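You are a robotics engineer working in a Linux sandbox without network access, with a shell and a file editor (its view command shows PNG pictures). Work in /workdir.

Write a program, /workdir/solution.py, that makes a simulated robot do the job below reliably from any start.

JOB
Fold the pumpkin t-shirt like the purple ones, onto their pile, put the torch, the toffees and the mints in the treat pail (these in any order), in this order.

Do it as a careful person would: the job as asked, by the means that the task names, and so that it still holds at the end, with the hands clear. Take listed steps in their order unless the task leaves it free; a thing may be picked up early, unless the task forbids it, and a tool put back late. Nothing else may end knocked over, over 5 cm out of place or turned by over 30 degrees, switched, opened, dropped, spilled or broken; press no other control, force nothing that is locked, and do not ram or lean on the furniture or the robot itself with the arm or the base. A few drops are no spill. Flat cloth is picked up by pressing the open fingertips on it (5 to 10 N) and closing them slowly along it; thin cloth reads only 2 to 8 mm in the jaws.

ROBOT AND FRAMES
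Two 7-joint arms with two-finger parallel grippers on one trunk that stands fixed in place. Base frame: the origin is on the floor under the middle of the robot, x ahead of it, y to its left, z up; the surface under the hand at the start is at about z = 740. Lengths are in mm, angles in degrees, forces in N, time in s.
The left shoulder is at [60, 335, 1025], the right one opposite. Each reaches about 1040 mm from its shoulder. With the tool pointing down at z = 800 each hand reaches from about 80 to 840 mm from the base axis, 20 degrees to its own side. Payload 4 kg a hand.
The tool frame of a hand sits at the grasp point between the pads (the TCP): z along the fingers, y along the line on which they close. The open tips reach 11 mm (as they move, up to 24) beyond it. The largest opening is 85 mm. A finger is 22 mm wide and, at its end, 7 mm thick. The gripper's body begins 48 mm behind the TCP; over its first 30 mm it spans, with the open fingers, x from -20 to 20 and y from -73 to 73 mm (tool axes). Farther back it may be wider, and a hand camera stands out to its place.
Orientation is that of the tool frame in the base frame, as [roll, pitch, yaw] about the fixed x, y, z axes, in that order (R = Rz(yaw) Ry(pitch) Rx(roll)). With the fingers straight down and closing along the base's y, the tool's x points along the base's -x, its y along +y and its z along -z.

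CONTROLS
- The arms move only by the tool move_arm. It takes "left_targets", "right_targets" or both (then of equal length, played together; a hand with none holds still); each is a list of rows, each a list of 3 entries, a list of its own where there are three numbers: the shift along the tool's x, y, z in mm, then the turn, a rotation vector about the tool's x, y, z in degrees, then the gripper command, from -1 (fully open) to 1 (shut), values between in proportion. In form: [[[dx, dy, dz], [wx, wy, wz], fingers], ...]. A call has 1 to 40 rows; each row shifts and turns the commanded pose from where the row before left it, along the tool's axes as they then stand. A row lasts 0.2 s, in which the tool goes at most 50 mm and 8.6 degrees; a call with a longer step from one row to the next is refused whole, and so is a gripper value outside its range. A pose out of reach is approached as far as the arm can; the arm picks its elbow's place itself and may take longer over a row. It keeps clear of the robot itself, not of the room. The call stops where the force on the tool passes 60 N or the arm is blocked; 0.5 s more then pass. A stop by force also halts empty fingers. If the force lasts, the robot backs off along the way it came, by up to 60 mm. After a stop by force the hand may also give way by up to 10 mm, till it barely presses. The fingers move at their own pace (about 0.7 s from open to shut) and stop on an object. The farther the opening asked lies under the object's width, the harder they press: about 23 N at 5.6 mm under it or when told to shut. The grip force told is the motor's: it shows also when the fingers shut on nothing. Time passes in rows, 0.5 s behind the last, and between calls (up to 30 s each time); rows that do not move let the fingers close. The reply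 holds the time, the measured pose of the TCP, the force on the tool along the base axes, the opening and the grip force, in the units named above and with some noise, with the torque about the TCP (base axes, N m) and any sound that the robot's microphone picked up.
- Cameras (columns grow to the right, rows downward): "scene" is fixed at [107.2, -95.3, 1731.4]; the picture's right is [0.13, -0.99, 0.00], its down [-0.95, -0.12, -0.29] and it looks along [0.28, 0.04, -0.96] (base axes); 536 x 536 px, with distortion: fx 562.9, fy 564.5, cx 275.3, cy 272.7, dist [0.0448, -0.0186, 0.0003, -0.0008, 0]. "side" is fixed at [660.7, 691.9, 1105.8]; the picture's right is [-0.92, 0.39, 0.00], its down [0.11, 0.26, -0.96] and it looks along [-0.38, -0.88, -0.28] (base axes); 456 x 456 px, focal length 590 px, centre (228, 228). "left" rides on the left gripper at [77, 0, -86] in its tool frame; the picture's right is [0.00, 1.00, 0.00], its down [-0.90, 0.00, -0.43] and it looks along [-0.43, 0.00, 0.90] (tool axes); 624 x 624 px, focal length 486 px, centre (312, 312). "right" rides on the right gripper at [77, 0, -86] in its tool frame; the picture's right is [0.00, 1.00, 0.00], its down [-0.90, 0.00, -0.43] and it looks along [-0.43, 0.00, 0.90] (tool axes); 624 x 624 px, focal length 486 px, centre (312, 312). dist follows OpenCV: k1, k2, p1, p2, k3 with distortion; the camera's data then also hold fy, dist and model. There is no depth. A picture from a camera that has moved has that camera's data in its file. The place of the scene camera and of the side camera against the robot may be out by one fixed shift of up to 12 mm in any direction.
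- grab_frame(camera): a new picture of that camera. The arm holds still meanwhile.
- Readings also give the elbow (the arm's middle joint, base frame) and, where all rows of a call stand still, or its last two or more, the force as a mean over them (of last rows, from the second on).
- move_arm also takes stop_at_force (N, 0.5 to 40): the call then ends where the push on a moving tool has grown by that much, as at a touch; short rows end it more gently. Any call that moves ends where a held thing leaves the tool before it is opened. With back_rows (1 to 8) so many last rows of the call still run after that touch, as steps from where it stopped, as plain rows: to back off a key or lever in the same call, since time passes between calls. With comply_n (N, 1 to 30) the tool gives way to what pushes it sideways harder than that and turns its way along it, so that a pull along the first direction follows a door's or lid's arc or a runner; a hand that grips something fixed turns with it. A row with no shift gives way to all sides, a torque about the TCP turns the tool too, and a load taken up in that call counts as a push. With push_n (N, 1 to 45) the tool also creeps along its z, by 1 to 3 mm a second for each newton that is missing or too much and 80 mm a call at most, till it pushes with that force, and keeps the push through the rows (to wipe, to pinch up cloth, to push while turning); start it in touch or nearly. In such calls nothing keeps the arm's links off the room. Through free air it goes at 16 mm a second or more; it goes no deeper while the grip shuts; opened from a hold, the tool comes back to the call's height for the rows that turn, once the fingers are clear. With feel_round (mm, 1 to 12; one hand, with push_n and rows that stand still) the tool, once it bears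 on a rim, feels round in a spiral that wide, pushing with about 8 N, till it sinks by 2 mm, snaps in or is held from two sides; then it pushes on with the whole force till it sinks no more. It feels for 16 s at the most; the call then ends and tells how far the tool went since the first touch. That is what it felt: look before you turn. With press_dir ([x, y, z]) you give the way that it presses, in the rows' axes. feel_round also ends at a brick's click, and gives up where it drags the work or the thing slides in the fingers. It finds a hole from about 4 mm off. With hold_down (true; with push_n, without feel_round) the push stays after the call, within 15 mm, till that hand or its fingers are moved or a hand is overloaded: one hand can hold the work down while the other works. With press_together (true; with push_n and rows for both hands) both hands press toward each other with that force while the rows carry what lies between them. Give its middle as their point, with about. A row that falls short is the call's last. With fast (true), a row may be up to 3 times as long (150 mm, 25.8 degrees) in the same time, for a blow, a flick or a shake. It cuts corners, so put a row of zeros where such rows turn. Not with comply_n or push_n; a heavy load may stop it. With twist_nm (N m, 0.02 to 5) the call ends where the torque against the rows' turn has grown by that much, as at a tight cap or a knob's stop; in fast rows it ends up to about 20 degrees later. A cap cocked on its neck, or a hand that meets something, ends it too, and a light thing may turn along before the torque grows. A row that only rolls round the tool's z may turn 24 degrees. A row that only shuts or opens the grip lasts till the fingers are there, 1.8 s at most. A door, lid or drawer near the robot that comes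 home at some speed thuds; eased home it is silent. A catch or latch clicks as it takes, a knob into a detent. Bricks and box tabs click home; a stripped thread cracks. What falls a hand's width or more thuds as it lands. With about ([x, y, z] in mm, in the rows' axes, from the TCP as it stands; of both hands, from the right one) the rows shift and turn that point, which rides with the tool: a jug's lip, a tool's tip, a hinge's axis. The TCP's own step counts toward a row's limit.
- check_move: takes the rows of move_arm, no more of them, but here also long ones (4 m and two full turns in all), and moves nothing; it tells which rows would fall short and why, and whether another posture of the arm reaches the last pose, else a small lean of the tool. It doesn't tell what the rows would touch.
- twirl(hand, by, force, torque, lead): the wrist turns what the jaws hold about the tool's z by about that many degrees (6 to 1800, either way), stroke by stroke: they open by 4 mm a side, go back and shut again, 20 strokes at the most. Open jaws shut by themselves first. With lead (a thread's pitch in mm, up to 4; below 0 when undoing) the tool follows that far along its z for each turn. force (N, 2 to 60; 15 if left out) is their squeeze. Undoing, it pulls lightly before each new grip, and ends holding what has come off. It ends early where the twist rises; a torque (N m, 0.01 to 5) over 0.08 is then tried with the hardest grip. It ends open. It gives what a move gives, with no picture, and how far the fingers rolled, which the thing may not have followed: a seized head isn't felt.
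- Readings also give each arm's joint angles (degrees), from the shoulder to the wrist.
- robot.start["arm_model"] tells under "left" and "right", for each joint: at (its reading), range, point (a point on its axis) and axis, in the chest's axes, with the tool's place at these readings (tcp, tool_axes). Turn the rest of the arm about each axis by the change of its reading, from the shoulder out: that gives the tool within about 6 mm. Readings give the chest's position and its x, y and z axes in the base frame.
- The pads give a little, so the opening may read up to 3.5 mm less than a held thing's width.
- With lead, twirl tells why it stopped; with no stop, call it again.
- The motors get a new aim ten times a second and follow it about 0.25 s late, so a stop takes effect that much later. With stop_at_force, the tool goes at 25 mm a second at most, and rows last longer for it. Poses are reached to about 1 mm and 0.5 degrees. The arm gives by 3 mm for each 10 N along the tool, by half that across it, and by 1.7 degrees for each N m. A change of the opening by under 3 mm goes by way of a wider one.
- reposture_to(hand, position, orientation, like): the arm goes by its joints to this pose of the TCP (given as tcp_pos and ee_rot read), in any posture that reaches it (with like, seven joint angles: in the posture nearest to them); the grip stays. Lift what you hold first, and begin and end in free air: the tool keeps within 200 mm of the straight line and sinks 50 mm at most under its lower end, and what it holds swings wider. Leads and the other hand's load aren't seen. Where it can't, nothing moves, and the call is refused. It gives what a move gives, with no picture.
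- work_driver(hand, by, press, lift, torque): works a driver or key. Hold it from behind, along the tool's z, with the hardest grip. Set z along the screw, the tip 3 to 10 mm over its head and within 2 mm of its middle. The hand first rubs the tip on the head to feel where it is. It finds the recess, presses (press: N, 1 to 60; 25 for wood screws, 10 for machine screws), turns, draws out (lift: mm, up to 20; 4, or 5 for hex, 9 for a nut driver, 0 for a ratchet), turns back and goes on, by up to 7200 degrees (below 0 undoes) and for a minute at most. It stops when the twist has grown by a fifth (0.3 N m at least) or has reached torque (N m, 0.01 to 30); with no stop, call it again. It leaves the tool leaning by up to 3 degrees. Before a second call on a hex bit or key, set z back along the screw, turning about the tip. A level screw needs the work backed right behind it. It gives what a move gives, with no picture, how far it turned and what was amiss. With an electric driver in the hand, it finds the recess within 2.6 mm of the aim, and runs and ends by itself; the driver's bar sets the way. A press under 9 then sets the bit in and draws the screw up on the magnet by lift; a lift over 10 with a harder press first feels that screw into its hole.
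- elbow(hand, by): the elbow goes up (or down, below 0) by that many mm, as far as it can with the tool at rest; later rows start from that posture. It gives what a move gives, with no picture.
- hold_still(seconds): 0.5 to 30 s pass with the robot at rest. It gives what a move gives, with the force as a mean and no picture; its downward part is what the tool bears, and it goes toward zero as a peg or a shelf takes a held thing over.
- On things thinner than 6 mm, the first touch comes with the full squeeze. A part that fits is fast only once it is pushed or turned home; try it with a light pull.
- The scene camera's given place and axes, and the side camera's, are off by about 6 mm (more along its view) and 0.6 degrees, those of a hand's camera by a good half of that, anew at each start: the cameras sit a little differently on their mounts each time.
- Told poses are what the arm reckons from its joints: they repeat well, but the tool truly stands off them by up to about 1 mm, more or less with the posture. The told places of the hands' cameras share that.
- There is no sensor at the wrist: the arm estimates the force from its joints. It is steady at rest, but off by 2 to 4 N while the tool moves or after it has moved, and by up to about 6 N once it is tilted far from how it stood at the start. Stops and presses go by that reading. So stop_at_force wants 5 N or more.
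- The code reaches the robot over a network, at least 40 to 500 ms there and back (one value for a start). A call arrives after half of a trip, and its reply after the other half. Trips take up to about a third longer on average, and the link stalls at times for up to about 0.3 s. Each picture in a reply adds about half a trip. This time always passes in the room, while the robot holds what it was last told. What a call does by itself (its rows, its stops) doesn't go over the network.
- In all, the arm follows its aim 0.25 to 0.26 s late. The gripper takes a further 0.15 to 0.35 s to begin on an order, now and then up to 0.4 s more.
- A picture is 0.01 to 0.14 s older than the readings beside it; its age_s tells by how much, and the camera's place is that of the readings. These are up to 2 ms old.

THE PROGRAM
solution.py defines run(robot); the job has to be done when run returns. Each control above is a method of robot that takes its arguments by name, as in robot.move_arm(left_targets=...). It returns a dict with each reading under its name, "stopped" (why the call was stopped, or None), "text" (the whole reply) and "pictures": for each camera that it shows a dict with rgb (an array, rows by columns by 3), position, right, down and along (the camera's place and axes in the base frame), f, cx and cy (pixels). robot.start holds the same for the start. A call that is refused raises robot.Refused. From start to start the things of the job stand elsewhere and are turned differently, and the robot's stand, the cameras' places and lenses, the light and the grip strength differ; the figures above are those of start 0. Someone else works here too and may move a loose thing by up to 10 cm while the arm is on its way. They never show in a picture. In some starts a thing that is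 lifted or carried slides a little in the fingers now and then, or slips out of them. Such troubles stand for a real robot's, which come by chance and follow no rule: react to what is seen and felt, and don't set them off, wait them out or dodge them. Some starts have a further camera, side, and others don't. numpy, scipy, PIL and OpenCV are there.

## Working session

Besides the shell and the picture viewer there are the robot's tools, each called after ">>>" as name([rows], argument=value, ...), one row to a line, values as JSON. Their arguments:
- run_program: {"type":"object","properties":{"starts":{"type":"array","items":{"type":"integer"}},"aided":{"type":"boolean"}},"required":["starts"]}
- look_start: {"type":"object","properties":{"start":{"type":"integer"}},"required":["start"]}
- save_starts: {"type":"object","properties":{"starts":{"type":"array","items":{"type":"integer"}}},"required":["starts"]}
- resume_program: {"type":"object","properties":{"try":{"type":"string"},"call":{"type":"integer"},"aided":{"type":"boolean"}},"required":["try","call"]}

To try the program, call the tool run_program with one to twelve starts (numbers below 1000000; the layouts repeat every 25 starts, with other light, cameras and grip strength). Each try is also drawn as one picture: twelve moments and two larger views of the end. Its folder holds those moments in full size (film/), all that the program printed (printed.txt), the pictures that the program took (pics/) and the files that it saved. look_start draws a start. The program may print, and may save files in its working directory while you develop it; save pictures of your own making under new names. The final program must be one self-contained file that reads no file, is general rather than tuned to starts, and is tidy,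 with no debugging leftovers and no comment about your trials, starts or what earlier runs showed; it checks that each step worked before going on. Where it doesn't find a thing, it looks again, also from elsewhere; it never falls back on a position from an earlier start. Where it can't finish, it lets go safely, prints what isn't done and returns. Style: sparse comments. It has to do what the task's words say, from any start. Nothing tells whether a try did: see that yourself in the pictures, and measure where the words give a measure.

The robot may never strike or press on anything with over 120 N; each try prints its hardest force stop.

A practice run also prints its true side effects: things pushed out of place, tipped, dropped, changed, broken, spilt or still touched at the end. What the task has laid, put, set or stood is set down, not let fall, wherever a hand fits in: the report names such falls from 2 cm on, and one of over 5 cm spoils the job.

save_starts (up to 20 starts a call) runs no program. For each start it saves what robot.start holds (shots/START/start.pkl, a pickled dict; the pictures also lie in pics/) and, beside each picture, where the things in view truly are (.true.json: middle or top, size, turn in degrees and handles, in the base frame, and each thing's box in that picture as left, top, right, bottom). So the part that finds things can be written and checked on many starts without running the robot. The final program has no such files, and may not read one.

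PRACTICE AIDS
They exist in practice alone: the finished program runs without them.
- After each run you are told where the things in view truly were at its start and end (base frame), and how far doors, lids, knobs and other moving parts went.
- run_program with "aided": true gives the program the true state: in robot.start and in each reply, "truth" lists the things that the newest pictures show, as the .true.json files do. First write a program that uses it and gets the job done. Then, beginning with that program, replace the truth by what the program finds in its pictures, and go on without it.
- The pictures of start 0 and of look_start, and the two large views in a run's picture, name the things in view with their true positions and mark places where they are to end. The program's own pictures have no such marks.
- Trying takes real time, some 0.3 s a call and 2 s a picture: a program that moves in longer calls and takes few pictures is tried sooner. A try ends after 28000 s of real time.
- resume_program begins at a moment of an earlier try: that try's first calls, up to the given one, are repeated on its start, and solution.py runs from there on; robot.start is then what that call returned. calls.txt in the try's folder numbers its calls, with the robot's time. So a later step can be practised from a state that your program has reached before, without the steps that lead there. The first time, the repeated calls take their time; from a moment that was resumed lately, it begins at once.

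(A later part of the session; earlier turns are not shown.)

```bash
cd /workdir/dev; cat p4_shirt.py; cat e13.py; cat dbg.py
```

```text
# ---------------------------------------------------------------- the shirt's outline

# A flat shirt: how far its top edge lies behind the collar's peaks, by distance from its middle.
TOP_EDGE = ([0, 25, 42, 52, 68, 90, 130], [13, 11, 4, -1, 13, 24, 41])
SHOULDER_SEAM, CLOTH = 128.0, TABLE + 2.0
Box = namedtuple("Box", "frame length width fill")


def cuff_of(outline):
    """A frame on the heap's clearest cuff, a straight stretch between two sharp corners, and how clear it is."""
    found = []
    for angle in range(0, 360, 2):
        frame = Frame(outline[0], angle)
        o = frame.local(outline)
        edge, band = (o[o[:, 1] < o[:, 1].min() + depth, 0] for depth in (8, 24))
        length = 2 * len(np.unique(edge // 2))
        found.append((min(length, 90) - 2 * (np.ptp(band) - length), Frame(frame.world(edge.min(), o[:, 1].min() + 2), angle)))
    return max(found, key=lambda f: f[0])


def edge_at(o, across, toward):
    """The outline's point at this second coordinate, on the edge that faces `toward`."""
    return furthest(o[abs(o[:, 1] - across) < 2.5], toward)


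def collar_of(outline, guess):
    """A frame at the collar with its first axis toward the hem, and how badly the top edge fits a flat shirt's."""
    o = guess.local(outline)
    across = np.arange(-180, 181)
    depth = np.array([o[abs(o[:, 1] - t) < 1.5, 0].min(initial=500.0) for t in across])
    fits = []
    for middle in range(-60, 61):
        near = abs(across - middle) <= 120
        t = across[near] - middle
        rest = depth[near] - np.interp(abs(t), *TOP_EDGE)
        slope, offset = np.polyfit(t, rest, 1)
        frame = Frame(guess.world(offset, middle), guess.angle - math.degrees(math.atan(slope)))
        fits.append((float(np.std(rest - slope * t)), frame))
    return min(fits, key=lambda f: f[0])[::-1]


def flat_frame(outline):
    """The frame of a shirt spread with its collar toward the robot, from its sides, hem and collar."""
    frame = Frame(outline.mean(0), 0.0)
    for _ in range(3):
        o = frame.local(outline)
        end = o[:, 0].max()
        sides = [[furthest(o[abs(o[:, 0] - s) < 2], side * 90) for s in np.arange(end - 190, end - 45, 5)] for side in (1, -1)]
        slope, offset = np.polyfit(*np.mean(sides, 0).T, 1)
        frame = Frame(frame.world(0, offset), frame.angle + math.degrees(math.atan(slope)))
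    collar, misfit = collar_of(outline, frame)
    hem = np.mean([furthest(outline, frame.angle + side * 45) for side in (1, -1)], 0)
    return Frame(collar.origin, heading(hem - collar.origin)), misfit


def box_of(outline):
    middle, size, angle = cv2.minAreaRect(outline.astype(np.float32))
    frame = Frame(vec(middle), wrap(angle, 90))
    return Box(frame, *np.ptp(frame.local(outline), axis=0), cv2.contourArea(outline.astype(np.float32)) / np.prod(size))


# ---------------------------------------------------------------- folding

def pinch_pose(hand, point, yaw, tilt=0.0, z=CLOTH):
    """A pose that puts both fingertips on the point: it leans only across the closing line."""
    for turn in (0, 12, -12, 24, -24, 36, -36):
        try:
            return within_reach(hand, pose(vec(point, z), yaw + turn, unit(yaw + turn) * tilt), yaw + turn, 55.0)
        except Failed:
            continue
    raise Failed(f"the {hand} hand cannot reach the shirt")


class Shirt:
    """Spreads the shirt face down with its collar at `area`, folds it and lays it on the pile."""

    def __init__(self, room, area):
        self.room, self.body = room, room.body
        self.x, self.y = area

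    def look(self, z=CLOTH):
        body, centre = self.body, vec(self.x + 220, self.y)
        body.rise(HANDS, OVERHEAD)
        for height in (480, 560):
            body.travel({h: look_pose(h, centre + (0, SIDE[h] * 110), height, -SIDE[h] * 90) for h in HANDS})
            cloth = cloth_in([body.picture(h) for h in HANDS], centre, z)
            if cloth:
                return cloth
        raise Failed("the shirt is not in view")

    def look_at(self, place, z, yaw=None):
        self.room.use("right")
        self.body.rise(["right"], OVERHEAD)
        self.body.travel({"right": look_pose("right", place, 430, yaw, above=5)})
        return cloth_in([self.body.picture("right")], place, z, 260)

    def pinch(self, at, opening, in_turn=False):
        """Presses the open fingertips on the cloth at these poses and shuts them along it."""
        body = self.body
        hover = {h: within_reach(h, p.but(tip=vec(p.tip[:2], OVERHEAD), gap=opening)) for h, p in at.items()}
        for goals in [{h: p} for h, p in hover.items()] if in_turn else [hover]:
            body.travel(goals)
        empty = list(at)
        for deeper in (0.0, 1.5, 3.0):
            def pressed(gap):
                corners = {h: 7 * unit(norm(at[h].lean))[1] + 4 * (1 - unit(norm(at[h].lean))[0]) for h in empty}
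                return {h: at[h].but(gap=gap).moved(0, 0, corners[h] - 4.6 - deeper + tip_reach(gap) - TIP) for h in empty}
            wide = opening + 6 * deeper
            over, near = ({h: at[h].but(gap=wide).moved(0, 0, z) for h in empty} for z in (30 if deeper else 60, 8))
            if body.move(over, near, {**pressed(wide), "rows": 2}, pressed(0.0), pressed(0.0)):
                empty = [h for h in empty if not self.holds(h)]
            if not empty:
                return True
            body.open(empty, wide)
        self.release(list(at), opening)
        return False

    def holds(self, hand):
        return 1.2 < self.body.gap(hand) < 25.0

    def release(self, hands, gap, back=0.0):
        body = self.body
        body.open(hands, gap)
        away = {h: body.aim[h].but(tip=body.aim[h].tip - back * body.aim[h].axis()) for h in hands}
        body.move(away, {h: within_reach(h, p.moved(0, 0, 80)) for h, p in away.items()})

    def unfurl(self):
        """Takes the heap by its two sleeves, and draws it out over the table with the shoulders ahead."""
        room, body = self.room, self.body
        for _ in range(4):
            cloth = self.look_at(room.heap, CLOTH + 1) if room.heap is not None else None
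            if not cloth:
                room.survey()
                continue
            before, room.heap = room.heap, (cloth.outline.min(0) + cloth.outline.max(0)) / 2
            if norm(room.heap - before) < 60:
                break
        else:
            raise Failed("the shirt cannot be found")
        _, cuff = cuff_of(cloth.outline)
        inward = cuff.angle + 90
        grips = [(cuff.world(21, 14), inward, 20.0, CLOTH + 0.5),
                 (furthest(cloth.outline, inward + 5) + 7 * unit(inward + 135), inward + 45, 0.0, CLOTH)]
        grips.sort(key=lambda grip: grip[0][1])
        at = {h: pinch_pose(h, point, wrap(yaw, 180), tilt, z) for h, (point, yaw, tilt, z) in zip(HANDS[::-1], grips)}
        if not self.pinch(at, 40.0, in_turn=True):
            return

        def both(ahead, half, z, lean):
            return {h: within_reach(h, pose((self.x + ahead, self.y + SIDE[h] * half, TABLE + z), 0, (lean, 0))) for h in HANDS}
        body.move({h: within_reach(h, p.moved(0, 0, 80)) for h, p in at.items()}, both(145, 205, 350, 30), both(65, 195, 330, 30),
                  both(345, 195, 100, 20), both(245, 195, 10, 10), step=45.0)
        self.release(HANDS, 30.0)
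        room.heap = None

    def lay(self, collar, outline, slide=0.0):
        """Hangs the shirt from its shoulders, and lays it out toward the robot with its front down."""
        o = collar.local(outline)
        spots = sorted((collar.world(edge_at(o, side * SHOULDER_SEAM, 180) + (6, 0)) for side in (1, -1)), key=lambda p: -p[1])
        at = {h: pinch_pose(h, p, -SIDE[h] * 75, 25.0, CLOTH + 0.5) for h, p in zip(HANDS, spots)}
        if not self.pinch(at, 35.0):
            return

        def both(ahead, z, lean):
            return {h: within_reach(h, pose((self.x + ahead, self.y + SIDE[h] * (SHOULDER_SEAM - 1), TABLE + z), -SIDE[h] * 80,
                                            (lean, -SIDE[h] * 20)), 0) for h in HANDS}
        self.body.move({h: within_reach(h, p.moved(0, 0, 80)) for h, p in at.items()}, both(435 + slide, 420, 40))
        self.body.move(both(405 + slide, 390, 38), both(85 + slide, 60, 5), both(10, 12, 0), step=45.0)
        self.release(HANDS, 30.0)

    def fold_side(self, frame, outline, side, hem_half=96.0, top_half=107.0):
        """One hand takes the hem's corner and the other the sleeve; both swing over the crease."""
        o = frame.local(outline)
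        own, other = HANDS[::side]
        out = frame.angle + side * 90
        spots = {own: edge_at(o, furthest(o, side * 45)[1] - side * 19, 0) - (5, 0),
                 other: furthest(o[o[:, 0] < 200], side * 112) - (0, side * 4)}
        at = {own: pinch_pose(own, frame.world(spots[own]), frame.angle, 15.0),
              other: pinch_pose(other, frame.world(spots[other]), out, 25.0)}
        if not self.pinch(at, 30.0, in_turn=True):
            return False
        legs = []
        for angle in range(30, 181, 30):
            legs.append({})
            for hand, half in ((own, hem_half), (other, top_half)):
                flap = abs(spots[hand][1]) - 4 - half
                c, s = flap * unit(angle)
                tip = vec(frame.world(spots[hand][0], side * (half + c)), CLOTH + 2 + 0.6 * s + 14 * min(angle / 90, 1))
                lean = at[hand].lean + (unit(out) * (45 if hand == other else 30) - at[hand].lean) * angle / 180
                legs[-1][hand] = within_reach(hand, at[hand].but(tip=tip, lean=lean))
        self.body.move(*legs, step=30.0)
        self.release(HANDS, 28.0, back=25.0)
        return True

    def fold_half(self, frame, outline, over=16.0):
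        """Swings the shoulders over onto the hem."""
        o = frame.local(outline)
        end = o[:, 0].max()
        top, hem = ([furthest(o[(o[:, 0] > a) & (o[:, 0] < b)], side * 90)[1] for side in (1, -1)] for a, b in ((0, 45), (end - 60, end)))
        shift, crease = np.mean(hem) - np.mean(top), (end + over) / 2
        spots = {h: edge_at(o, t - SIDE[h] * 14, 180) + (6, 0) for h, t in zip(HANDS, top)}
        at = {h: pinch_pose(h, frame.world(p), frame.angle - SIDE[h] * 100, 27.0, CLOTH + 2.5) for h, p in spots.items()}
        if not self.pinch(at, 35.0):
            return False
        legs = []
        for angle in (20, 45, 70, 95, 120, 145, 165, 180):
            legs.append({})
            for hand, (along, across) in spots.items():
                c, s = (crease - along) * unit(angle)
                tip = vec(frame.world(crease - c - 15 * angle / 180, across + shift * angle / 180),
                          CLOTH + 4 + 0.75 * s + 16 * min(angle / 90, 1))
                legs[-1][hand] = within_reach(hand, at[hand].but(tip=tip), frame.angle)
        self.body.move(*legs, step=40.0)
        self.release(HANDS, 26.0, back=25.0)
        return True

    def carry(self, box, level, goal):
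        """Hangs the folded shirt from its crease, and lays it on the pile from the far edge on."""
        body, hand, half = self.body, "right", box.length / 2
        self.room.use(hand)
        at = pinch_pose(hand, box.frame.world(12 - half, 0), box.frame.angle - 90, 0.0, level + 5)
        if not self.pinch({hand: at}, 55.0):
            return False

        def over(frame, along, z, lean):
            return {hand: within_reach(hand, pose(vec(frame.world(along, 0), z), frame.angle - 90, unit(frame.angle) * lean), frame.angle)}
        top = TABLE + PILE_HEIGHT
        body.move({hand: within_reach(hand, at.moved(28 * unit(box.frame.angle), 105))}, over(box.frame, half - 40, top + 250, 0),
                  over(goal, half + 15, top + 250, 0), step=35.0)
        body.move(over(goal, half + 5, top + 2 * half - 20, 0), over(goal, 60 - half, top + 48, 15), over(goal, 18 - half, top + 15, 20), step=25.0)
        self.release([hand], 45.0, back=25.0)
        return True

def describe(tag, c, frame=None):
    if frame is None:
        note("SHIRT", tag, "area", c.area, "printed", c.printed); return
    o = frame.local(c.outline)
    span = [[round(furthest(o[abs(o[:, 0] - s) < 3], k * 90)[1]) for s in (50, 100, 160, 220, 300, 400) if (abs(o[:, 0] - s) < 3).any()] for k in (1, -1)]
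    note("SHIRT", tag, "area", c.area, "printed", c.printed, "s", o[:, 0].min().round(), o[:, 0].max().round(), "sides", span)
def run(robot):
    V = (START // 25) % 3
    body = Body(robot)
    room = Room(body)
    room.survey()
    area = room.work_area()
    note("area", area, room.parking(area[1]))
    room.make_room(area[1])
    sh = Shirt(room, area)
    sh.unfurl()
    c = sh.look(); describe("unfurled", c)
    collar, misfit = collar_of(c.outline, Frame(vec(c.outline[:, 0].max(), sh.y), 180.0))
    note("SHIRT collar", collar, misfit)
    sh.lay(collar, c.outline, slide=[0, 30, 60][V])
    c = sh.look(); f, misfit = flat_frame(c.outline); describe(f"laid V{V} {f} {misfit:.1f}", c, f)
    for side in (-1, 1):
        sh.fold_side(f, c.outline, side)
        c = sh.look(CLOTH + 2); describe("side", c, f)
    sh.fold_half(f, c.outline)
    c = sh.look(CLOTH + 6); box = box_of(c.outline); describe(f"half {box}", c)
    pile = room.locate("pile", "right")
    goal = Frame(pile.place, wrap(pile.turn, 180))
    note("SHIRT goal", goal)
    sh.carry(box, TABLE, goal)
    c = sh.look_at(goal.origin, TABLE + PILE_HEIGHT + 15); b2 = box_of(c.outline)
    describe(f"piled {goal.local(b2.frame.origin)} {b2.frame.angle - goal.angle:.1f} {b2[1:]}", c)
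import time, pickle, os, re
_LOG = open("log.txt", "w")
def note(*a):
    print(*a, file=_LOG, flush=True)
np.set_printoptions(suppress=True, precision=1, linewidth=220)
START = int(re.search(r"start(\d+)", os.getcwd()).group(1)) if re.search(r"start(\d+)", os.getcwd()) else -1
_T0 = time.time(); _N = [0]
def _wrap_robot(robot):
    class R:
        Refused = robot.Refused
        start = robot.start
        calls = 0
        def __getattr__(self, k):
            def call(**kw):
                R.calls += 1
                try:
                    r = getattr(robot, k)(**kw)
                except robot.Refused as e:
                    note("  REFUSED", k, str(e)[:200]); raise
                if k == "grab_frame": R.truth = r.get("truth")
                return r
            return call
    return R()
def _who():
    import sys
    f, names = sys._getframe(2), []
    while f and len(names) < 3:
        if f.f_code.co_name[0] not in "_<" and f.f_code.co_name != "run": names.append(f.f_code.co_name)
        f = f.f_back
    return "<".join(names)
def log(b, tag, hands):
    s = b.state
    out = []
    for h in hands:
        m = b.measured(h, b.aim[h])
        out.append(f"{h[0]}:{np.round(m.tip).astype(int).tolist()} y{m.yaw:.0f} l{np.round(m.lean).astype(int).tolist()} F{s[h+'_wrist_force']} g{s[h+'_finger_gap']} j{np.round(s[h+'_joint angles']).astype(int).tolist()}".replace(", ", ","))
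    extra = [l for l in s["text"].split("\n") if "out of reach" in l or "stopped" in l or "sound" in l or "clear" in l or "meet" in l]
    note(f"#{b.robot.calls} [{s['clock']:.1f} {time.time()-_T0:.0f}s] {tag}", *out, *["!! " + e[:200] for e in extra], "STOP " + str(s["stopped"])[:150] if s["stopped"] else "")
_init = Body.__init__
def _linit(self, robot): _init(self, _wrap_robot(robot))
Body.__init__ = _linit
_picture = Body.picture
def _saved(self, camera):
    p = _picture(self, camera)
    _N[0] += 1
    with open(f"v{_N[0]:03d}_{camera}.pkl", "wb") as f:
        pickle.dump({"pic": p, "s": {"truth": self.robot.truth}, "who": _who()}, f)
    note(f"#{self.robot.calls} pic {_N[0]} {camera} {_who()}")
    return p
Body.picture = _saved
_move = Body.move
def _logged(self, *a, **k):
    r = _move(self, *a, **k)
    log(self, _who() + ("" if r else " SHORT"), [h for h in HANDS if any(h in leg for leg in a)])
    return r
Body.move = _logged
_settle = Body.settle
def _lsettle(self, hand, p):
    _settle(self, hand, p)
    log(self, "settle<" + _who(), [hand])
Body.settle = _lsettle
_find = find
def find(pic, name):
    t = _find(pic, name)
    if t and _who().startswith(("locate", "still", "xx")): note("   find", name, t.place, round(t.turn), [s is t.shape for s in SHAPES[name]].index(True), t.trust)
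    return t

_rim = rim_in
def rim_in(pic, guess):
    r = _rim(pic, guess); note("   rim", guess, r); return r
```

```bash
cd /workdir/dev; cat p2_vision.py; cat p3_room.py | head -c 29000
```

```text
# ---------------------------------------------------------------- pictures

def project(pic, points):
    d = np.asarray(points, float) - pic["position"]
    depth = np.maximum(d @ pic["along"], 1e-3)
    x, y = d @ pic["right"] / depth, d @ pic["down"] / depth
    if pic.get("dist") is not None:
        k1, k2, _, _, k3 = pic["dist"]
        r2 = np.minimum(x * x + y * y, 1.0)
        gain = 1 + r2 * (k1 + r2 * (k2 + r2 * k3))
        x, y = x * gain, y * gain
    return np.stack([pic["f"] * x + pic["cx"], pic.get("fy", pic["f"]) * y + pic["cy"]], -1)


def on_level(pic, pixels, z):
    """Where the rays through these pixels meet the level z."""
    pixels = np.asarray(pixels, float).reshape(-1, 1, 2)
    lens = np.array([[pic["f"], 0, pic["cx"]], [0, pic.get("fy", pic["f"]), pic["cy"]], [0, 0, 1]], float)
    dist = pic.get("dist")
    flat = cv2.undistortPoints(pixels, lens, None if dist is None else np.asarray(dist, float))[:, 0]
    rays = flat[:, :1] * pic["right"] + flat[:, 1:] * pic["down"] + pic["along"]
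    return (pic["position"] + rays * ((z - pic["position"][2]) / np.minimum(rays[:, 2:], -1e-3)))[:, :2]


# An open fingertip in its hand's camera: its edges in pixels from its inner corner, and that corner in mm.
FINGER_EDGES = np.array([((-28, -0.5), (-5, -0.5)), ((1.5, 8), (9.5, 50)), ((6, 78), (-6, 108))])
FINGER_CORNER = np.array([42.6, 19.4, 116.5])


def fingertips(pic):
    """A list with the pixels of the two fingertips' corners, empty unless both are plain to see."""
    rgb = cv2.GaussianBlur(np.sqrt(pic["rgb"].astype(np.float32)), (0, 0), 1.0)
    found = []
    for side in (-1, 1):
        edges = FINGER_EDGES * [-side, 1]
        points = np.vstack([np.linspace(a, b, 10) for a, b in edges])
        across = np.repeat([unit(heading(b - a) + 90) for a, b in edges], 10, axis=0)
        usual = vec(pic["cx"], pic["cy"]) + FINGER_CORNER[:2] * [side, 1] * pic["f"] / FINGER_CORNER[2]
        corners = usual + np.mgrid[-36:36:0.5, -36:36:0.5].reshape(2, -1).T
        inner, outer = (cv2.remap(rgb, (corners[:, None] + points + k * across).astype(np.float32), None, cv2.INTER_LINEAR)
                        for k in (1.5, -1.5))
        contrast = np.sqrt(np.linalg.norm(inner - outer, axis=-1)).mean(1)
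        if contrast.max() < 1.5:
            return []
        found.append(corners[contrast.argmax()])
    return [found] if abs(found[0][1] - found[1][1]) < 7 else []


def remounted(pic, tips):
    """Corrects a hand camera's place by where it sees its own fingertips."""
    c, s = unit(heading(tips[1] - tips[0]))
    right, down = c * pic["right"] - s * pic["down"], s * pic["right"] + c * pic["down"]
    u, v = tips.mean(0) - (pic["cx"], pic["cy"])
    seen = (u * right + v * down + pic["f"] * pic["along"]) * 2 * FINGER_CORNER[0] / norm(tips[1] - tips[0])
    usual = FINGER_CORNER[1] * pic["down"] + FINGER_CORNER[2] * pic["along"]
    return {**pic, "right": right, "down": down, "position": pic["position"] + usual - seen}


def morph(mask, operation, size):
    return cv2.morphologyEx(mask.astype(np.uint8), operation, np.ones((size, size), np.uint8)) > 0


def colours(pic):
    """Masks of the picture by colour, judged against the wood so that the light cancels out."""
    if "masks" not in pic:
        rgb = cv2.GaussianBlur(pic["rgb"].astype(np.float32), (0, 0), 0.8)
        red, green, blue = np.moveaxis(np.log(rgb + 4), -1, 0)
        a, b, lit = red - green, green - blue, rgb.max(-1)
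        woody = (a > 0.04) & (a < 0.37) & (b > 0.2) & (b < 0.55) & (lit > 70) & (lit < 250)
        a0, b0, lit0 = (np.median(v[woody]) for v in (a, b, lit)) if woody.mean() > 0.01 else (0.22, 0.36, 190)
        a, b = a - a0, b - b0
        masks = {
            "wood": (a > -0.24) & (a < 0.1) & (abs(b) < 0.2) & (lit > 50),
            "shirt": (a - 0.1 * b > 0.11) & (b > -0.18) & (b > a - 0.4) & (b < a + 0.4) & (lit > 45),
            "print": (lit < 0.68 * lit0) & (a < 0.15) & (b < -0.05) & (b > -0.5),
            "pile": (b < -0.55) & (a > -0.12) & (lit > 35),
            "pail": (a < -0.3) & (b > 0.1) & (lit > 20),
            "torch": (b > 0.5) & (a > -0.24) & (a < 0.15) & (lit > 60),
            "toffees": (a < -0.28) & (b < -0.56) & (lit > 40),
            "mints": (a > 0.17) & (b < a - 0.44) & (b > -0.5) & (b < 0.25) & (lit > 50),
        }
        masks = {name: morph(m, cv2.MORPH_OPEN, 2 if name in ("mints", "toffees") else 3) for name, m in masks.items()}
        glare, _ = ndimage.label((b < -0.2) & (lit > 0.85 * lit0))
        small = np.bincount(glare.ravel()) < 12000
        for name in ("mints", "toffees"):
            touching = np.bincount(glare[morph(masks[name], cv2.MORPH_DILATE, 3)], minlength=len(small)) > 5
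            masks[name] |= (small & touching)[glare]
        pic["masks"] = masks
    return pic["masks"]


def blobs(mask, least=30):
    """The connected patches of a mask, largest first."""
    count, labels, stats, _ = cv2.connectedComponentsWithStats(mask.astype(np.uint8))
    order = sorted(range(1, count), key=lambda i: -stats[i, cv2.CC_STAT_AREA])
    return [labels == i for i in order[:3] if stats[i, cv2.CC_STAT_AREA] >= least]


def contour(mask):
    found, _ = cv2.findContours(mask.astype(np.uint8), cv2.RETR_EXTERNAL, cv2.CHAIN_APPROX_NONE)
    return max(found, key=cv2.contourArea)[:, 0].astype(float)


def from_above(pics, name, centre, z, half=340):
    """A mask laid out on the level z at 1 mm a cell; of two pictures, each gives its own side."""
    x, y = np.meshgrid(centre[0] + np.arange(-half, half), centre[1] + np.arange(-half, half))
    grid = np.stack([x, y, np.full_like(x, z)], -1)
    layers = [cv2.remap(colours(pic)[name].astype(np.float32), project(pic, grid).astype(np.float32), None,
                        cv2.INTER_LINEAR) > 0.5 for pic in pics]
    return np.where(y > centre[1], layers[0], layers[-1])


Cloth = namedtuple("Cloth", "outline area printed")


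def cloth_in(pics, centre, z, half=340):
    """The shirt's outline and area, and how much of its print shows."""
    orange, dark = (from_above(pics, name, centre, z, half) for name in ("shirt", "print"))
    patches = blobs(morph(orange, cv2.MORPH_CLOSE, 5), 4000)
    if not patches:
        return None
    shirt = ndimage.binary_fill_holes(patches[0] | (dark & morph(patches[0], cv2.MORPH_CLOSE, 45)))
    shirt = blobs(morph(shirt, cv2.MORPH_OPEN, 3))[0]
    return Cloth(contour(shirt) + centre[:2] - half, shirt.sum(), (dark & morph(shirt, cv2.MORPH_ERODE, 9)).sum())


def rings(*parts):
    return np.array([vec(r * unit(a), z) for r, z in parts for a in range(0, 360, 10)])


def rolled(points, radius):
    """A round shape laid on its side, with its axis along x."""
    return points[:, ::-1] + (-points[:, 2].max() / 2, 0, radius)


def brick(*size):
    return np.array(list(itertools.product((-0.5, 0.5), (-0.5, 0.5), (0, 1)))) * size


# A grip: the width between the pads, the fingertips' height, the hand's yaw on the thing (None: any), its place along it.
Grip = namedtuple("Grip", "width z yaw along", defaults=(None, 0.0))
Shape = namedtuple("Shape", "points grips turns", defaults=((), (0,)))
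PAIL_FLOOR, PAIL_RIM, PAIL_RADIUS, PILE_HEIGHT = 4.0, 100.0, 75.0, 42.0
TIN, TORCH, HALF_TURN = rings((24, 0), (24, 30)), rings((20, 0), (20, 22), (14.5, 85)), (0, 45, 90, 135)
SHAPES = {
    "toffees": [Shape(TIN, [Grip(48, 9)]), Shape(rolled(TIN, 24), [Grip(30, 18, 90)], HALF_TURN)],
    "mints": [Shape(brick(55, 36, 24), [Grip(36, 7, 0), Grip(55, 7, 90)], HALF_TURN),
              Shape(brick(55, 24, 36), [Grip(24, 12, 0), Grip(55, 12, 90)], HALF_TURN),
              Shape(brick(36, 24, 55), [Grip(24, 30, 0), Grip(36, 30, 90)], HALF_TURN)],
    "torch": [Shape(TORCH, [Grip(29, 64)]), Shape(rolled(TORCH, 20), [Grip(40, 8, 0, -33)], range(0, 360, 60))],
    "pail": [Shape(rings((65, 0), (PAIL_RADIUS, PAIL_RIM)))],
    "pile": [Shape(brick(222, 184, 38))],
}
WAYS = np.array([unit(a) for a in range(0, 360, 15)])


class Thing(namedtuple("Thing", "place turn shape trust")):
    """trust: 0 for a glimpse, 1 from a fixed camera, 2 from a hand's."""

    @property
    def radius(self):
        return np.linalg.norm(self.shape.points[:, :2], axis=1).max()

    @property
    def height(self):
        return self.shape.points[:, 2].max()


def find(pic, name):
    """Fits the thing's shapes to those parts of its silhouette that stand free."""
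    masks = colours(pic)
    ground = np.pad(np.any([m for key, m in masks.items() if key != "print"], 0), 8)
    for patch in blobs(morph(masks[name], cv2.MORPH_CLOSE, 9)):
        edge = contour(patch)
        usual = SHAPES[name][0]
        middle = on_level(pic, edge.mean(0), TABLE + usual.points[:, 2].mean())[0]
        scale = norm(pic["position"] - vec(middle, TABLE)) / pic["f"]
        share = patch.sum() * scale ** 2 / np.prod(np.ptp(usual.points[:, :2], axis=0))
        if not (0.2 < share < 6 and 150 < middle[0] < 1200):
            continue
        extent = edge @ WAYS.T
        u, v = np.round(edge[extent.argmax(0)] + 6 * WAYS).astype(int).T + 8
        free = ground[v, u]
        if free.sum() < 10:
            return Thing(middle, 0.0, usual, 0)

        def misfit(q, shape):
            points = Rot.from_euler("z", q[2], degrees=True).apply(shape.points) + vec(q[:2], TABLE)
            gaps = (project(pic, points) @ WAYS.T).max(0) - extent.max(0) - q[3]
            return vec(gaps[free], q[3] - 1.0)

        shapes = SHAPES[name] if pic["hand"] and free.sum() >= 18 and scale < 0.9 else [usual]
        fits = [(optimize.least_squares(misfit, vec(middle, turn, 1), loss="soft_l1", args=(shape,), max_nfev=25), shape)
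                for shape in shapes for turn in shape.turns]
        best, shape = min(fits, key=lambda f: f[0].cost * (1 if f[1] is usual else 2.5))
        sound = np.percentile(abs(best.fun), 80) * scale < (9.0 if name == "pile" else 3.5)
        return Thing(best.x[:2] if sound else middle, best.x[2], shape, sound * (1 + pic["hand"]))
    return None


def rim_in(pic, guess):
    """The middle of the pail from the part of its rim that a camera right over it sees."""
    masks = colours(pic)
    green = morph(masks["pail"], cv2.MORPH_CLOSE, 7)
    v, u = np.nonzero(green & ~morph(green, cv2.MORPH_ERODE, 3) & morph(masks["wood"], cv2.MORPH_DILATE, 11))
    if len(u) < 200:
        return None
    edge = on_level(pic, np.c_[u, v], TABLE + PAIL_RIM - 1)
    fit = optimize.least_squares(lambda c: np.linalg.norm(edge - c, axis=1) - PAIL_RADIUS, guess, loss="cauchy", f_scale=2.0)
    on_rim = edge[abs(fit.fun) < 2.5] - fit.x
    return fit.x if len(on_rim) > 0.5 * len(edge) and norm(on_rim.mean(0)) < 0.93 * PAIL_RADIUS else None

# ---------------------------------------------------------------- treats and pail

TREATS = ("toffees", "mints", "torch")
# Where each treat stands in the pail: its direction, taken from the arm's, and its distance from the middle.
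SLOTS = {"toffees": (75.0, 32.0), "mints": (-75.0, 29.0), "torch": (165.0, 37.0)}
WORK_HALF_WIDTH = 285.0
OVERHEAD, SKIM = TABLE + 170.0, 12.0


class Room:
    """Knows where the things stand, and moves the rigid ones."""

    def __init__(self, body):
        self.body = body
        self.things = {}
        self.heap = self.table = self.pail_home = self.slot_way = None
        self.rests = {h: look_pose(h, (580, SIDE[h] * 640), 560, 0, 3) for h in HANDS}

    def notice(self, pic):
        for name in SHAPES:
            seen, known = find(pic, name), self.things.get(name)
            if seen and (not known or seen.trust >= max(known.trust, 1)):
                self.things[name] = seen
        return pic

    def survey(self):
        body, pics = self.body, []
        self.things = {}
        body.rise(HANDS, OVERHEAD + 60)
        inward = {h: look_pose(h, (560, SIDE[h] * 270), 560, -SIDE[h] * 90, 5) for h in HANDS}
        for hand in HANDS:
            body.settle(hand, inward[hand])
        for views in (inward, self.rests):
            body.travel(views)
            pics += [self.notice(body.picture(hand)) for hand in HANDS]
        wood = [on_level(pic, contour(patch), TABLE) for pic in pics for patch in blobs(colours(pic)["wood"], 40000)[:1]]
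        if not wood:
            raise Failed("the table is not in view")
        self.table = cv2.convexHull(np.vstack(wood).astype(np.float32))
        pics.append(self.notice(body.picture("scene")))
        heaps = [on_level(pic, contour(patch), TABLE + 30) for pic in pics for patch in blobs(colours(pic)["shirt"], 1500)[:1]]
        if heaps:
            widest = max(heaps, key=lambda outline: cv2.contourArea(outline.astype(np.float32)))
            self.heap = (widest.min(0) + widest.max(0)) / 2

    def on_table(self, point):
        """How far the point lies inside the table's edge."""
        return cv2.pointPolygonTest(self.table, (float(point[0]), float(point[1])), True)

    def use(self, hand):
        """Takes the other hand out of the way."""
        for other in HANDS:
            if other != hand and self.body.aim[other].distance(self.rests[other]) > 20:
                self.body.rise([other], OVERHEAD)
                self.body.travel({other: self.rests[other]})

    def hands_for(self, point):
        """Both hands, the one that suits this place first."""
        return HANDS if norm(point - SHOULDER["left"][:2]) < max(715.0, norm(point - SHOULDER["right"][:2])) else HANDS[::-1]

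    def locate(self, name, hand=None, yaw=None):
        """Looks closely at the thing, from another side or all over the table if it must."""
        height = {"pile": 440.0, "pail": 380.0}.get(name, 330.0)
        for turn, higher in ((0, 0), (0, 0), (50, 120), (0, 0), (-50, 60), (0, 0)):
            if name not in self.things:
                self.survey()
                continue
            place = self.things[name].place
            eye = hand or self.hands_for(place)[0]
            self.use(eye)
            self.body.rise([eye], OVERHEAD)
            view = azimuth(eye, place) if yaw is None else yaw
            self.body.travel({eye: look_pose(eye, place, height + higher, view + turn)})
            pic = self.body.picture(eye)
            seen = find(self.notice(pic), name)
            if seen:
                self.things[name] = seen
                if seen.trust and norm(seen.place - place) < 70:
                    return seen
            elif higher:
                del self.things[name]
        raise Failed(f"the {name} cannot be found")

    def obstacles(self, *besides):
        found = [(t.place, t.radius, t.height) for n, t in self.things.items() if n not in besides]
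        return found + ([(self.heap, 100.0, 110.0)] if self.heap is not None else [])

    def clearance(self, p, *besides):
        """How far fingers, held thing, knuckles, wrist and camera stay from other things, up to 15 mm."""
        jaw = p.gap / 2
        parts = np.array([(0, 0, 0, 30), (0, jaw + 2, 0, 12), (0, jaw + 17, -50, 17), (0, 52, -90, 18), (0, 0, -120, 46), (77, 0, -110, 22)])
< truncated lines 304-345 >
....turn + grip.yaw + k - way) for k in (0, 180)]
            for turn, lean in itertools.product(turns, leans):
                p = pose(vec(spot, TABLE + grip.z), way + turn, unit(way + turn) * lean, min(grip.width + 28.0, OPEN))
                if reaches(hand, p) and reaches(hand, p.moved(0, 0, 60)):
                    yield 15 * rank + 0.1 * abs(turn) + 0.5 * abs(lean) - 4 * self.clearance(p, name), grip, p, lean

    def plan_carry(self, name, hand, goal, yaws, leans, into_pail=False):
        """The best grip and poses for taking a treat and for setting it down the same way up."""
        thing, plans = self.things[name], []
        for cost, grip, take, lean in sorted(self.grasps(name, hand, leans, 50 if into_pail else OPEN), key=lambda g: g[0])[:40]:
            for yaw in yaws:
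                spot = Frame(goal, yaw).world(Frame(thing.place, take.yaw).local(take.tip[:2]))
                put = pose(vec(spot, take.tip[2] + PAIL_FLOOR * into_pail), yaw, unit(yaw) * lean, grip.width + 7.0)
                if reaches(hand, put) and reaches(hand, put.moved(0, 0, 60)):
                    room = 0 if into_pail else self.clearance(put, name)
                    plans.append((cost + 0.1 * abs(yaw - take.yaw) - 4 * room, hand, grip, take, put))
        return min(plans, key=lambda plan: plan[0])[1:] if plans else None

    def still_there(self, name, hand, p):
        """Brings the open hand over its grasp and takes a last look."""
        thing = self.things[name]
        self.use(hand)
        self.body.travel({hand: within_reach(hand, p.but(tip=vec(p.tip[:2], max(OVERHEAD, p.tip[2] + 110)), gap=OPEN))})
        seen = find(self.body.picture(hand), name)
        moved = not seen or norm(seen.place - thing.place) > (8.0 if seen.trust else 0.8 * thing.radius + 12.0)
        if moved and seen:
            self.things[name] = seen
        return not moved

    def take(self, name, hand, grip, p):
        body = self.body
        if not self.still_there(name, hand, p):
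            return False
        body.move({hand: p.opened(p.gap).moved(0, 0, self.things[name].height - grip.z + 14)})
        if body.move({hand: p.opened(p.gap)}, stop_at_force=12.0):
            body.move({hand: p.opened(grip.width).but(gap=0.0), "rows": 5})
            if abs(body.gap(hand) - grip.width) < 7.0:
                return True
        self.let_go(hand, p.gap)
        return False

    def let_go(self, hand, gap):
        body = self.body
        wedged = not body.open([hand], gap)
        here = body.aim[hand]
        body.move({hand: here.but(tip=here.tip - 36 * here.axis()), "rows": 2})
        if wedged:
            body.move({hand: body.aim[hand].but(gap=max(gap - 25.0, 0.0)), "rows": 4})
        body.rise([hand], OVERHEAD)

    def lower(self, hand, p):
        """Lowers the held thing until it stands; says how far above the pose that is."""
        for _ in range(2):
            self.body.move({hand: p.but(gap=0.0).moved(0, 0, -2)}, stop_at_force=7.0)
            if self.body.aim[hand].tip[2] < p.tip[2] + 10:
                break
        return self.body.aim[hand].tip[2] - p.tip[2]

    def bring(self, hand, width, *poses):
        """Carries the held treat through these poses; says whether it is still in the fingers."""
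        self.body.move(*({hand: within_reach(hand, p.but(gap=0.0))} for p in poses), step=30.0)
        if abs(self.body.gap(hand) - width) < 9.0:
            return True
        self.let_go(hand, width + 7.0)
        return False

    def shift_treat(self, name, goal):
        for _ in range(5):
            start = self.locate(name).place
            if norm(start - goal) < 15:
                return
            plans = (self.plan_carry(name, hand, goal, azimuth(hand, goal) + np.arange(-105, 106, 15), (0, -12, 12, 24, 34))
                     for hand in self.hands_for(start))
            plan = next(filter(None, plans), None)
            if not plan:
                break
            hand, grip, take, put = plan
            route = self.route(name, hand, take, put)
            if self.take(name, hand, grip, take) and self.bring(hand, grip.width, *route):
                self.lower(hand, put)
                self.let_go(hand, put.gap + 6.0)
                self.things[name] = self.things[name]._replace(place=goal)
                return
        raise Failed(f"the {name} cannot be moved aside")

    def shift_pail(self, goal):
        """Carries the pail by its rim, just clear of the table and without turning it."""
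        body, hand = self.body, "left"
        for _ in range(6):
            start = self.locate("pail", hand).place
            if norm(start - goal) < 15:
                return
            self.clear_way(start, goal)
            way, plans = azimuth(hand, (start + goal) / 2), []
            for turn, side, lean in itertools.product(range(-90, 91, 15), (1, -1), (0, 10, 20, 30, 40)):
                out = unit(way + turn + side * 90)
                ends = [pose(vec(at + 73 * out, TABLE + PAIL_RIM - 28), way + turn, unit(way + turn) * lean - 5.5 * out, 40.0)
                        for at in (start, goal)]
                path = [ends[0].toward(ends[1], t) for t in np.linspace(0, 1, 7)]
                if all(reaches(hand, p.moved(0, 0, z)) for p in path[::3] for z in (0, 40)):
                    plans.append((0.1 * abs(turn) + lean - 4 * min(self.clearance(p, "pail") for p in path), *ends))
            if not plans:
                break
            _, take, put = min(plans, key=lambda plan: plan[0])
            if not self.still_there("pail", hand, take):
                continue
            body.move({hand: take.moved(0, 0, 45)})
            if body.move({hand: take}, stop_at_force=10.0):
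                body.move({hand: take.but(gap=0.0), "rows": 5})
                shut = [p.but(gap=0.0).moved(0, 0, z) for p, z in ((take, SKIM), (put, SKIM), (put, 1.0))]
                if body.gap(hand) > 1.0 and body.move(*({hand: p, "rows": 2} for p in shut), step=25.0):
                    self.things["pail"] = self.things["pail"]._replace(place=goal)
            self.let_go(hand, take.gap)
        raise Failed("the pail cannot be moved")

    def clear_way(self, start, goal):
        for name in TREATS:
            thing = self.things[name]
            if norm(thing.place - start) > PAIL_RADIUS and off_segment(thing.place, start, goal) < PAIL_RADIUS + thing.radius + 5:
                self.shift_treat(name, self.handy_spot(name, "left", (start, goal)))

    def handy_spot(self, name, hand, strip):
        """A free place off the pail's strip from which this hand can take the treat."""
        wish = SHOULDER[hand][:2] + 540 * unit(azimuth(hand, self.things[name].place))
        spots = [p for p in wish + np.mgrid[-300:301:20, -300:301:20].reshape(2, -1).T
                 if self.on_table(p) > 60 and off_segment(p, *strip) > PAIL_RADIUS + 75
                 and all(norm(p - place) > radius + 85 for place, radius, _ in self.obstacles(name))]
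        return min(spots, key=lambda p: norm(p - wish), default=self.things[name].place)

    def free_spots(self, name, limit, taken):
        """Places for the thing to the left of `limit`, nearest first; `taken` lists strips to keep off."""
        thing = self.things[name]
        grid = np.mgrid[240:860:15, limit + thing.radius + 12:limit + 330:15].reshape(2, -1).T
        spots = [p for p in grid if 370 < norm(p - SHOULDER["left"][:2]) < 800 and self.on_table(p) > min(thing.radius + 15, 78)
                 and all(off_segment(p, a, b) > radius + thing.radius + 42 for a, b, radius in taken)]
        return sorted(spots, key=lambda p: norm(p - thing.place))

    def parking(self, middle):
        """Where to move what stands in the way of folding at y = middle; None if there is no room."""
        limit = max(middle + WORK_HALF_WIDTH, -np.inf if self.heap is None else self.heap[1] + 230)
        in_way = [n for n in TREATS + ("pail",) if self.things[n].place[1] - self.things[n].radius < limit]
        pail = self.things["pail"]
        for goal in self.free_spots("pail", limit, [])[:60:4] if "pail" in in_way else [pail.place]:
            moves = {}
            taken = [(pail.place, goal, pail.radius)] + [(self.things[n].place,) * 2 + (self.things[n].radius,) for n in TREATS]
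            for name in sorted(TREATS, key=lambda n: -self.things[n].place[1]):
                thing = self.things[name]
                if name in in_way or ("pail" in in_way and off_segment(thing.place, pail.place, goal) < 100 + thing.radius):
                    moves[name] = next(iter(self.free_spots(name, limit, taken)), None)
                    if moves[name] is None:
                        break
                    taken.append((moves[name], moves[name], thing.radius))
            else:
                return {**moves, "pail": goal} if "pail" in in_way else moves
        return None

    def work_area(self):
        """The place for the collar: as near the robot's middle as the pile and the need for room allow."""
        for name in SHAPES:
            if name not in self.things or not self.things[name].trust:
                self.locate(name, "right" if name == "pile" else None)
        best, least = None, self.things["pile"].place[1] + 100 + WORK_HALF_WIDTH
        for middle in sorted(np.arange(max(least, -230.0), max(least + 40, 40.0), 25.0), key=abs):
            if best and abs(middle) > best[0]:
                break
            moves = self.parking(middle)
            if moves is not None:
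                cost = abs(middle) + 20 * len(moves) + 60 * ("pail" in moves)
                best = min(best or (cost, middle), (cost, middle))
        if not best:
            raise Failed("there is no room to fold the shirt")
        front = next(x for x in range(150, 600, 2) if self.on_table((x, best[1])) > 0)
        return vec(max(front + 25.0, 345.0), best[1])

    def make_room(self, middle):
        for _ in range(3):
            moves = self.parking(middle)
            if not moves:
                return
            for name, goal in moves.items():
                if name != "pail":
                    self.shift_treat(name, goal)
                    continue
                if self.pail_home is None:
                    self.pail_home = self.locate("pail", "left").place
                self.shift_pail(goal)

    def ready_pail(self):
        """Brings the pail back to its place, or a little nearer if the hands could not fill it there."""
        home = self.locate("pail").place if self.pail_home is None else self.pail_home
        hand = self.hands_for(home)[0]
        goal = home - unit(azimuth(hand, home)) * np.clip(norm(home - SHOULDER[hand][:2]) - 705.0, 0.0, 35.0)
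        if self.pail_home is not None or norm(goal - home) > 15:
            self.shift_pail(goal)
        self.pail_home = None

    def in_pail(self, name, hand):
        """Looks into the pail, and says whether the treat is in it."""
        before = self.things.pop(name)
        pail = self.locate("pail", hand)
        seen = self.things.get(name)
        self.things[name] = seen or before
        return bool(seen) and norm(seen.place - pail.place) < PAIL_RADIUS - 13

    def widest_gap(self, usual, offset):
        """The direction in the pail that the treats in it leave most free."""
        pail = self.things["pail"].place
        inside = [t for n, t in self.things.items() if n in TREATS and norm(t.place - pail) < PAIL_RADIUS]
        if not inside or any(t.trust < 2 for t in inside):
            return usual
        hulls = [cv2.convexHull((t.place + t.shape.points[:, :2] @ Frame(t.place, t.turn).axes()).astype(np.float32)) for t in inside]
        spots = {turn: tuple(pail + offset * unit(self.slot_way + turn)) for turn in range(0, 360, 5)}
        return min(spots, key=lambda turn: max(cv2.pointPolygonTest(hull, spots[turn], True) for hull in hulls))

    def plan_slot(self, name, hand):
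        pail = self.things["pail"].place
        turn, offset = SLOTS[name]
        if name != "torch":
            yaws, leans = [self.slot_way + turn], (20, 26)
        elif self.things[name].height > 70:
            turn = self.widest_gap(turn, offset)
            yaws, leans = self.slot_way + wrap(turn, 180) + np.arange(-20, 21, 20), (0, -12, 12, 22)
        else:
            yaws, leans, offset = [self.slot_way], (0, 12, 22), 0.0
        return self.plan_carry(name, hand, pail + offset * unit(self.slot_way + turn), yaws, leans, True)

    def beside_pail(self, name, hand, take, put):
        """A pose on the table, turned as it has to go in, from which the treat is lifted over the rim."""
        spots = [put.but(tip=vec(self.things["pail"].place + 165 * unit(a), take.tip[2])) for a in range(0, 360, 20)]
        spots = [p for p in spots if reaches(hand, p) and self.on_table(p.tip) > 45]
        return min(spots, key=lambda p: p.distance(take) - 20 * self.clearance(p, name), default=take)

    def lift_in(self, hand, width, beside, put):
        """Lifts the held treat over the rim and sets it down inside, or back where the pail is not found."""
        body, planned, clear = self.body, self.things["pail"].place, PAIL_RIM + 25
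        if not self.bring(hand, width, beside.moved(0, 0, clear), put.moved(0, 0, clear)):
            return
        pail = rim_in(body.picture(hand), planned)
        if pail is not None and norm(pail - planned) < 40:
            put = put.moved(pail - planned, 0)
            if not self.bring(hand, width, put.moved(0, 0, clear), put.moved(0, 0, 45)):
                return
            if self.lower(hand, put) < 40:
                return self.let_go(hand, put.gap)
        if self.bring(hand, width, put.moved(0, 0, clear), beside.moved(0, 0, clear), beside.moved(0, 0, 25)):
            self.lower(hand, beside)
            self.let_go(hand, put.gap + 6.0)

    def put_in_pail(self, name):
        for _ in range(6):
            thing = self.locate(name)
            pail = self.things["pail"].place
            if norm(thing.place - pail) < PAIL_RADIUS - 13:
                return
            hand = self.hands_for(pail)[0]
            if self.slot_way is None:
                self.slot_way = azimuth(hand, pail)
            plan = self.plan_slot(name, hand)
            if not plan:
                self.ready_pail()
                self.shift_treat(name, self.handy_spot(name, hand, (pail, pail)))
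                continue
            _, grip, take, put = plan
            beside = self.beside_pail(name, hand, take, put)
            route = self.route(name, hand, take, beside)
            if not self.take(name, hand, grip, take):
                continue
            if self.bring(hand, grip.width, *route):
                self.lift_in(hand, grip.width, beside, put)
            self.things[name] = thing._replace(place=self.body.aim[hand].tip[:2], trust=0)
            if self.in_pail(name, hand):
                return
        raise Failed(f"the {name} did not get into the pail")
```

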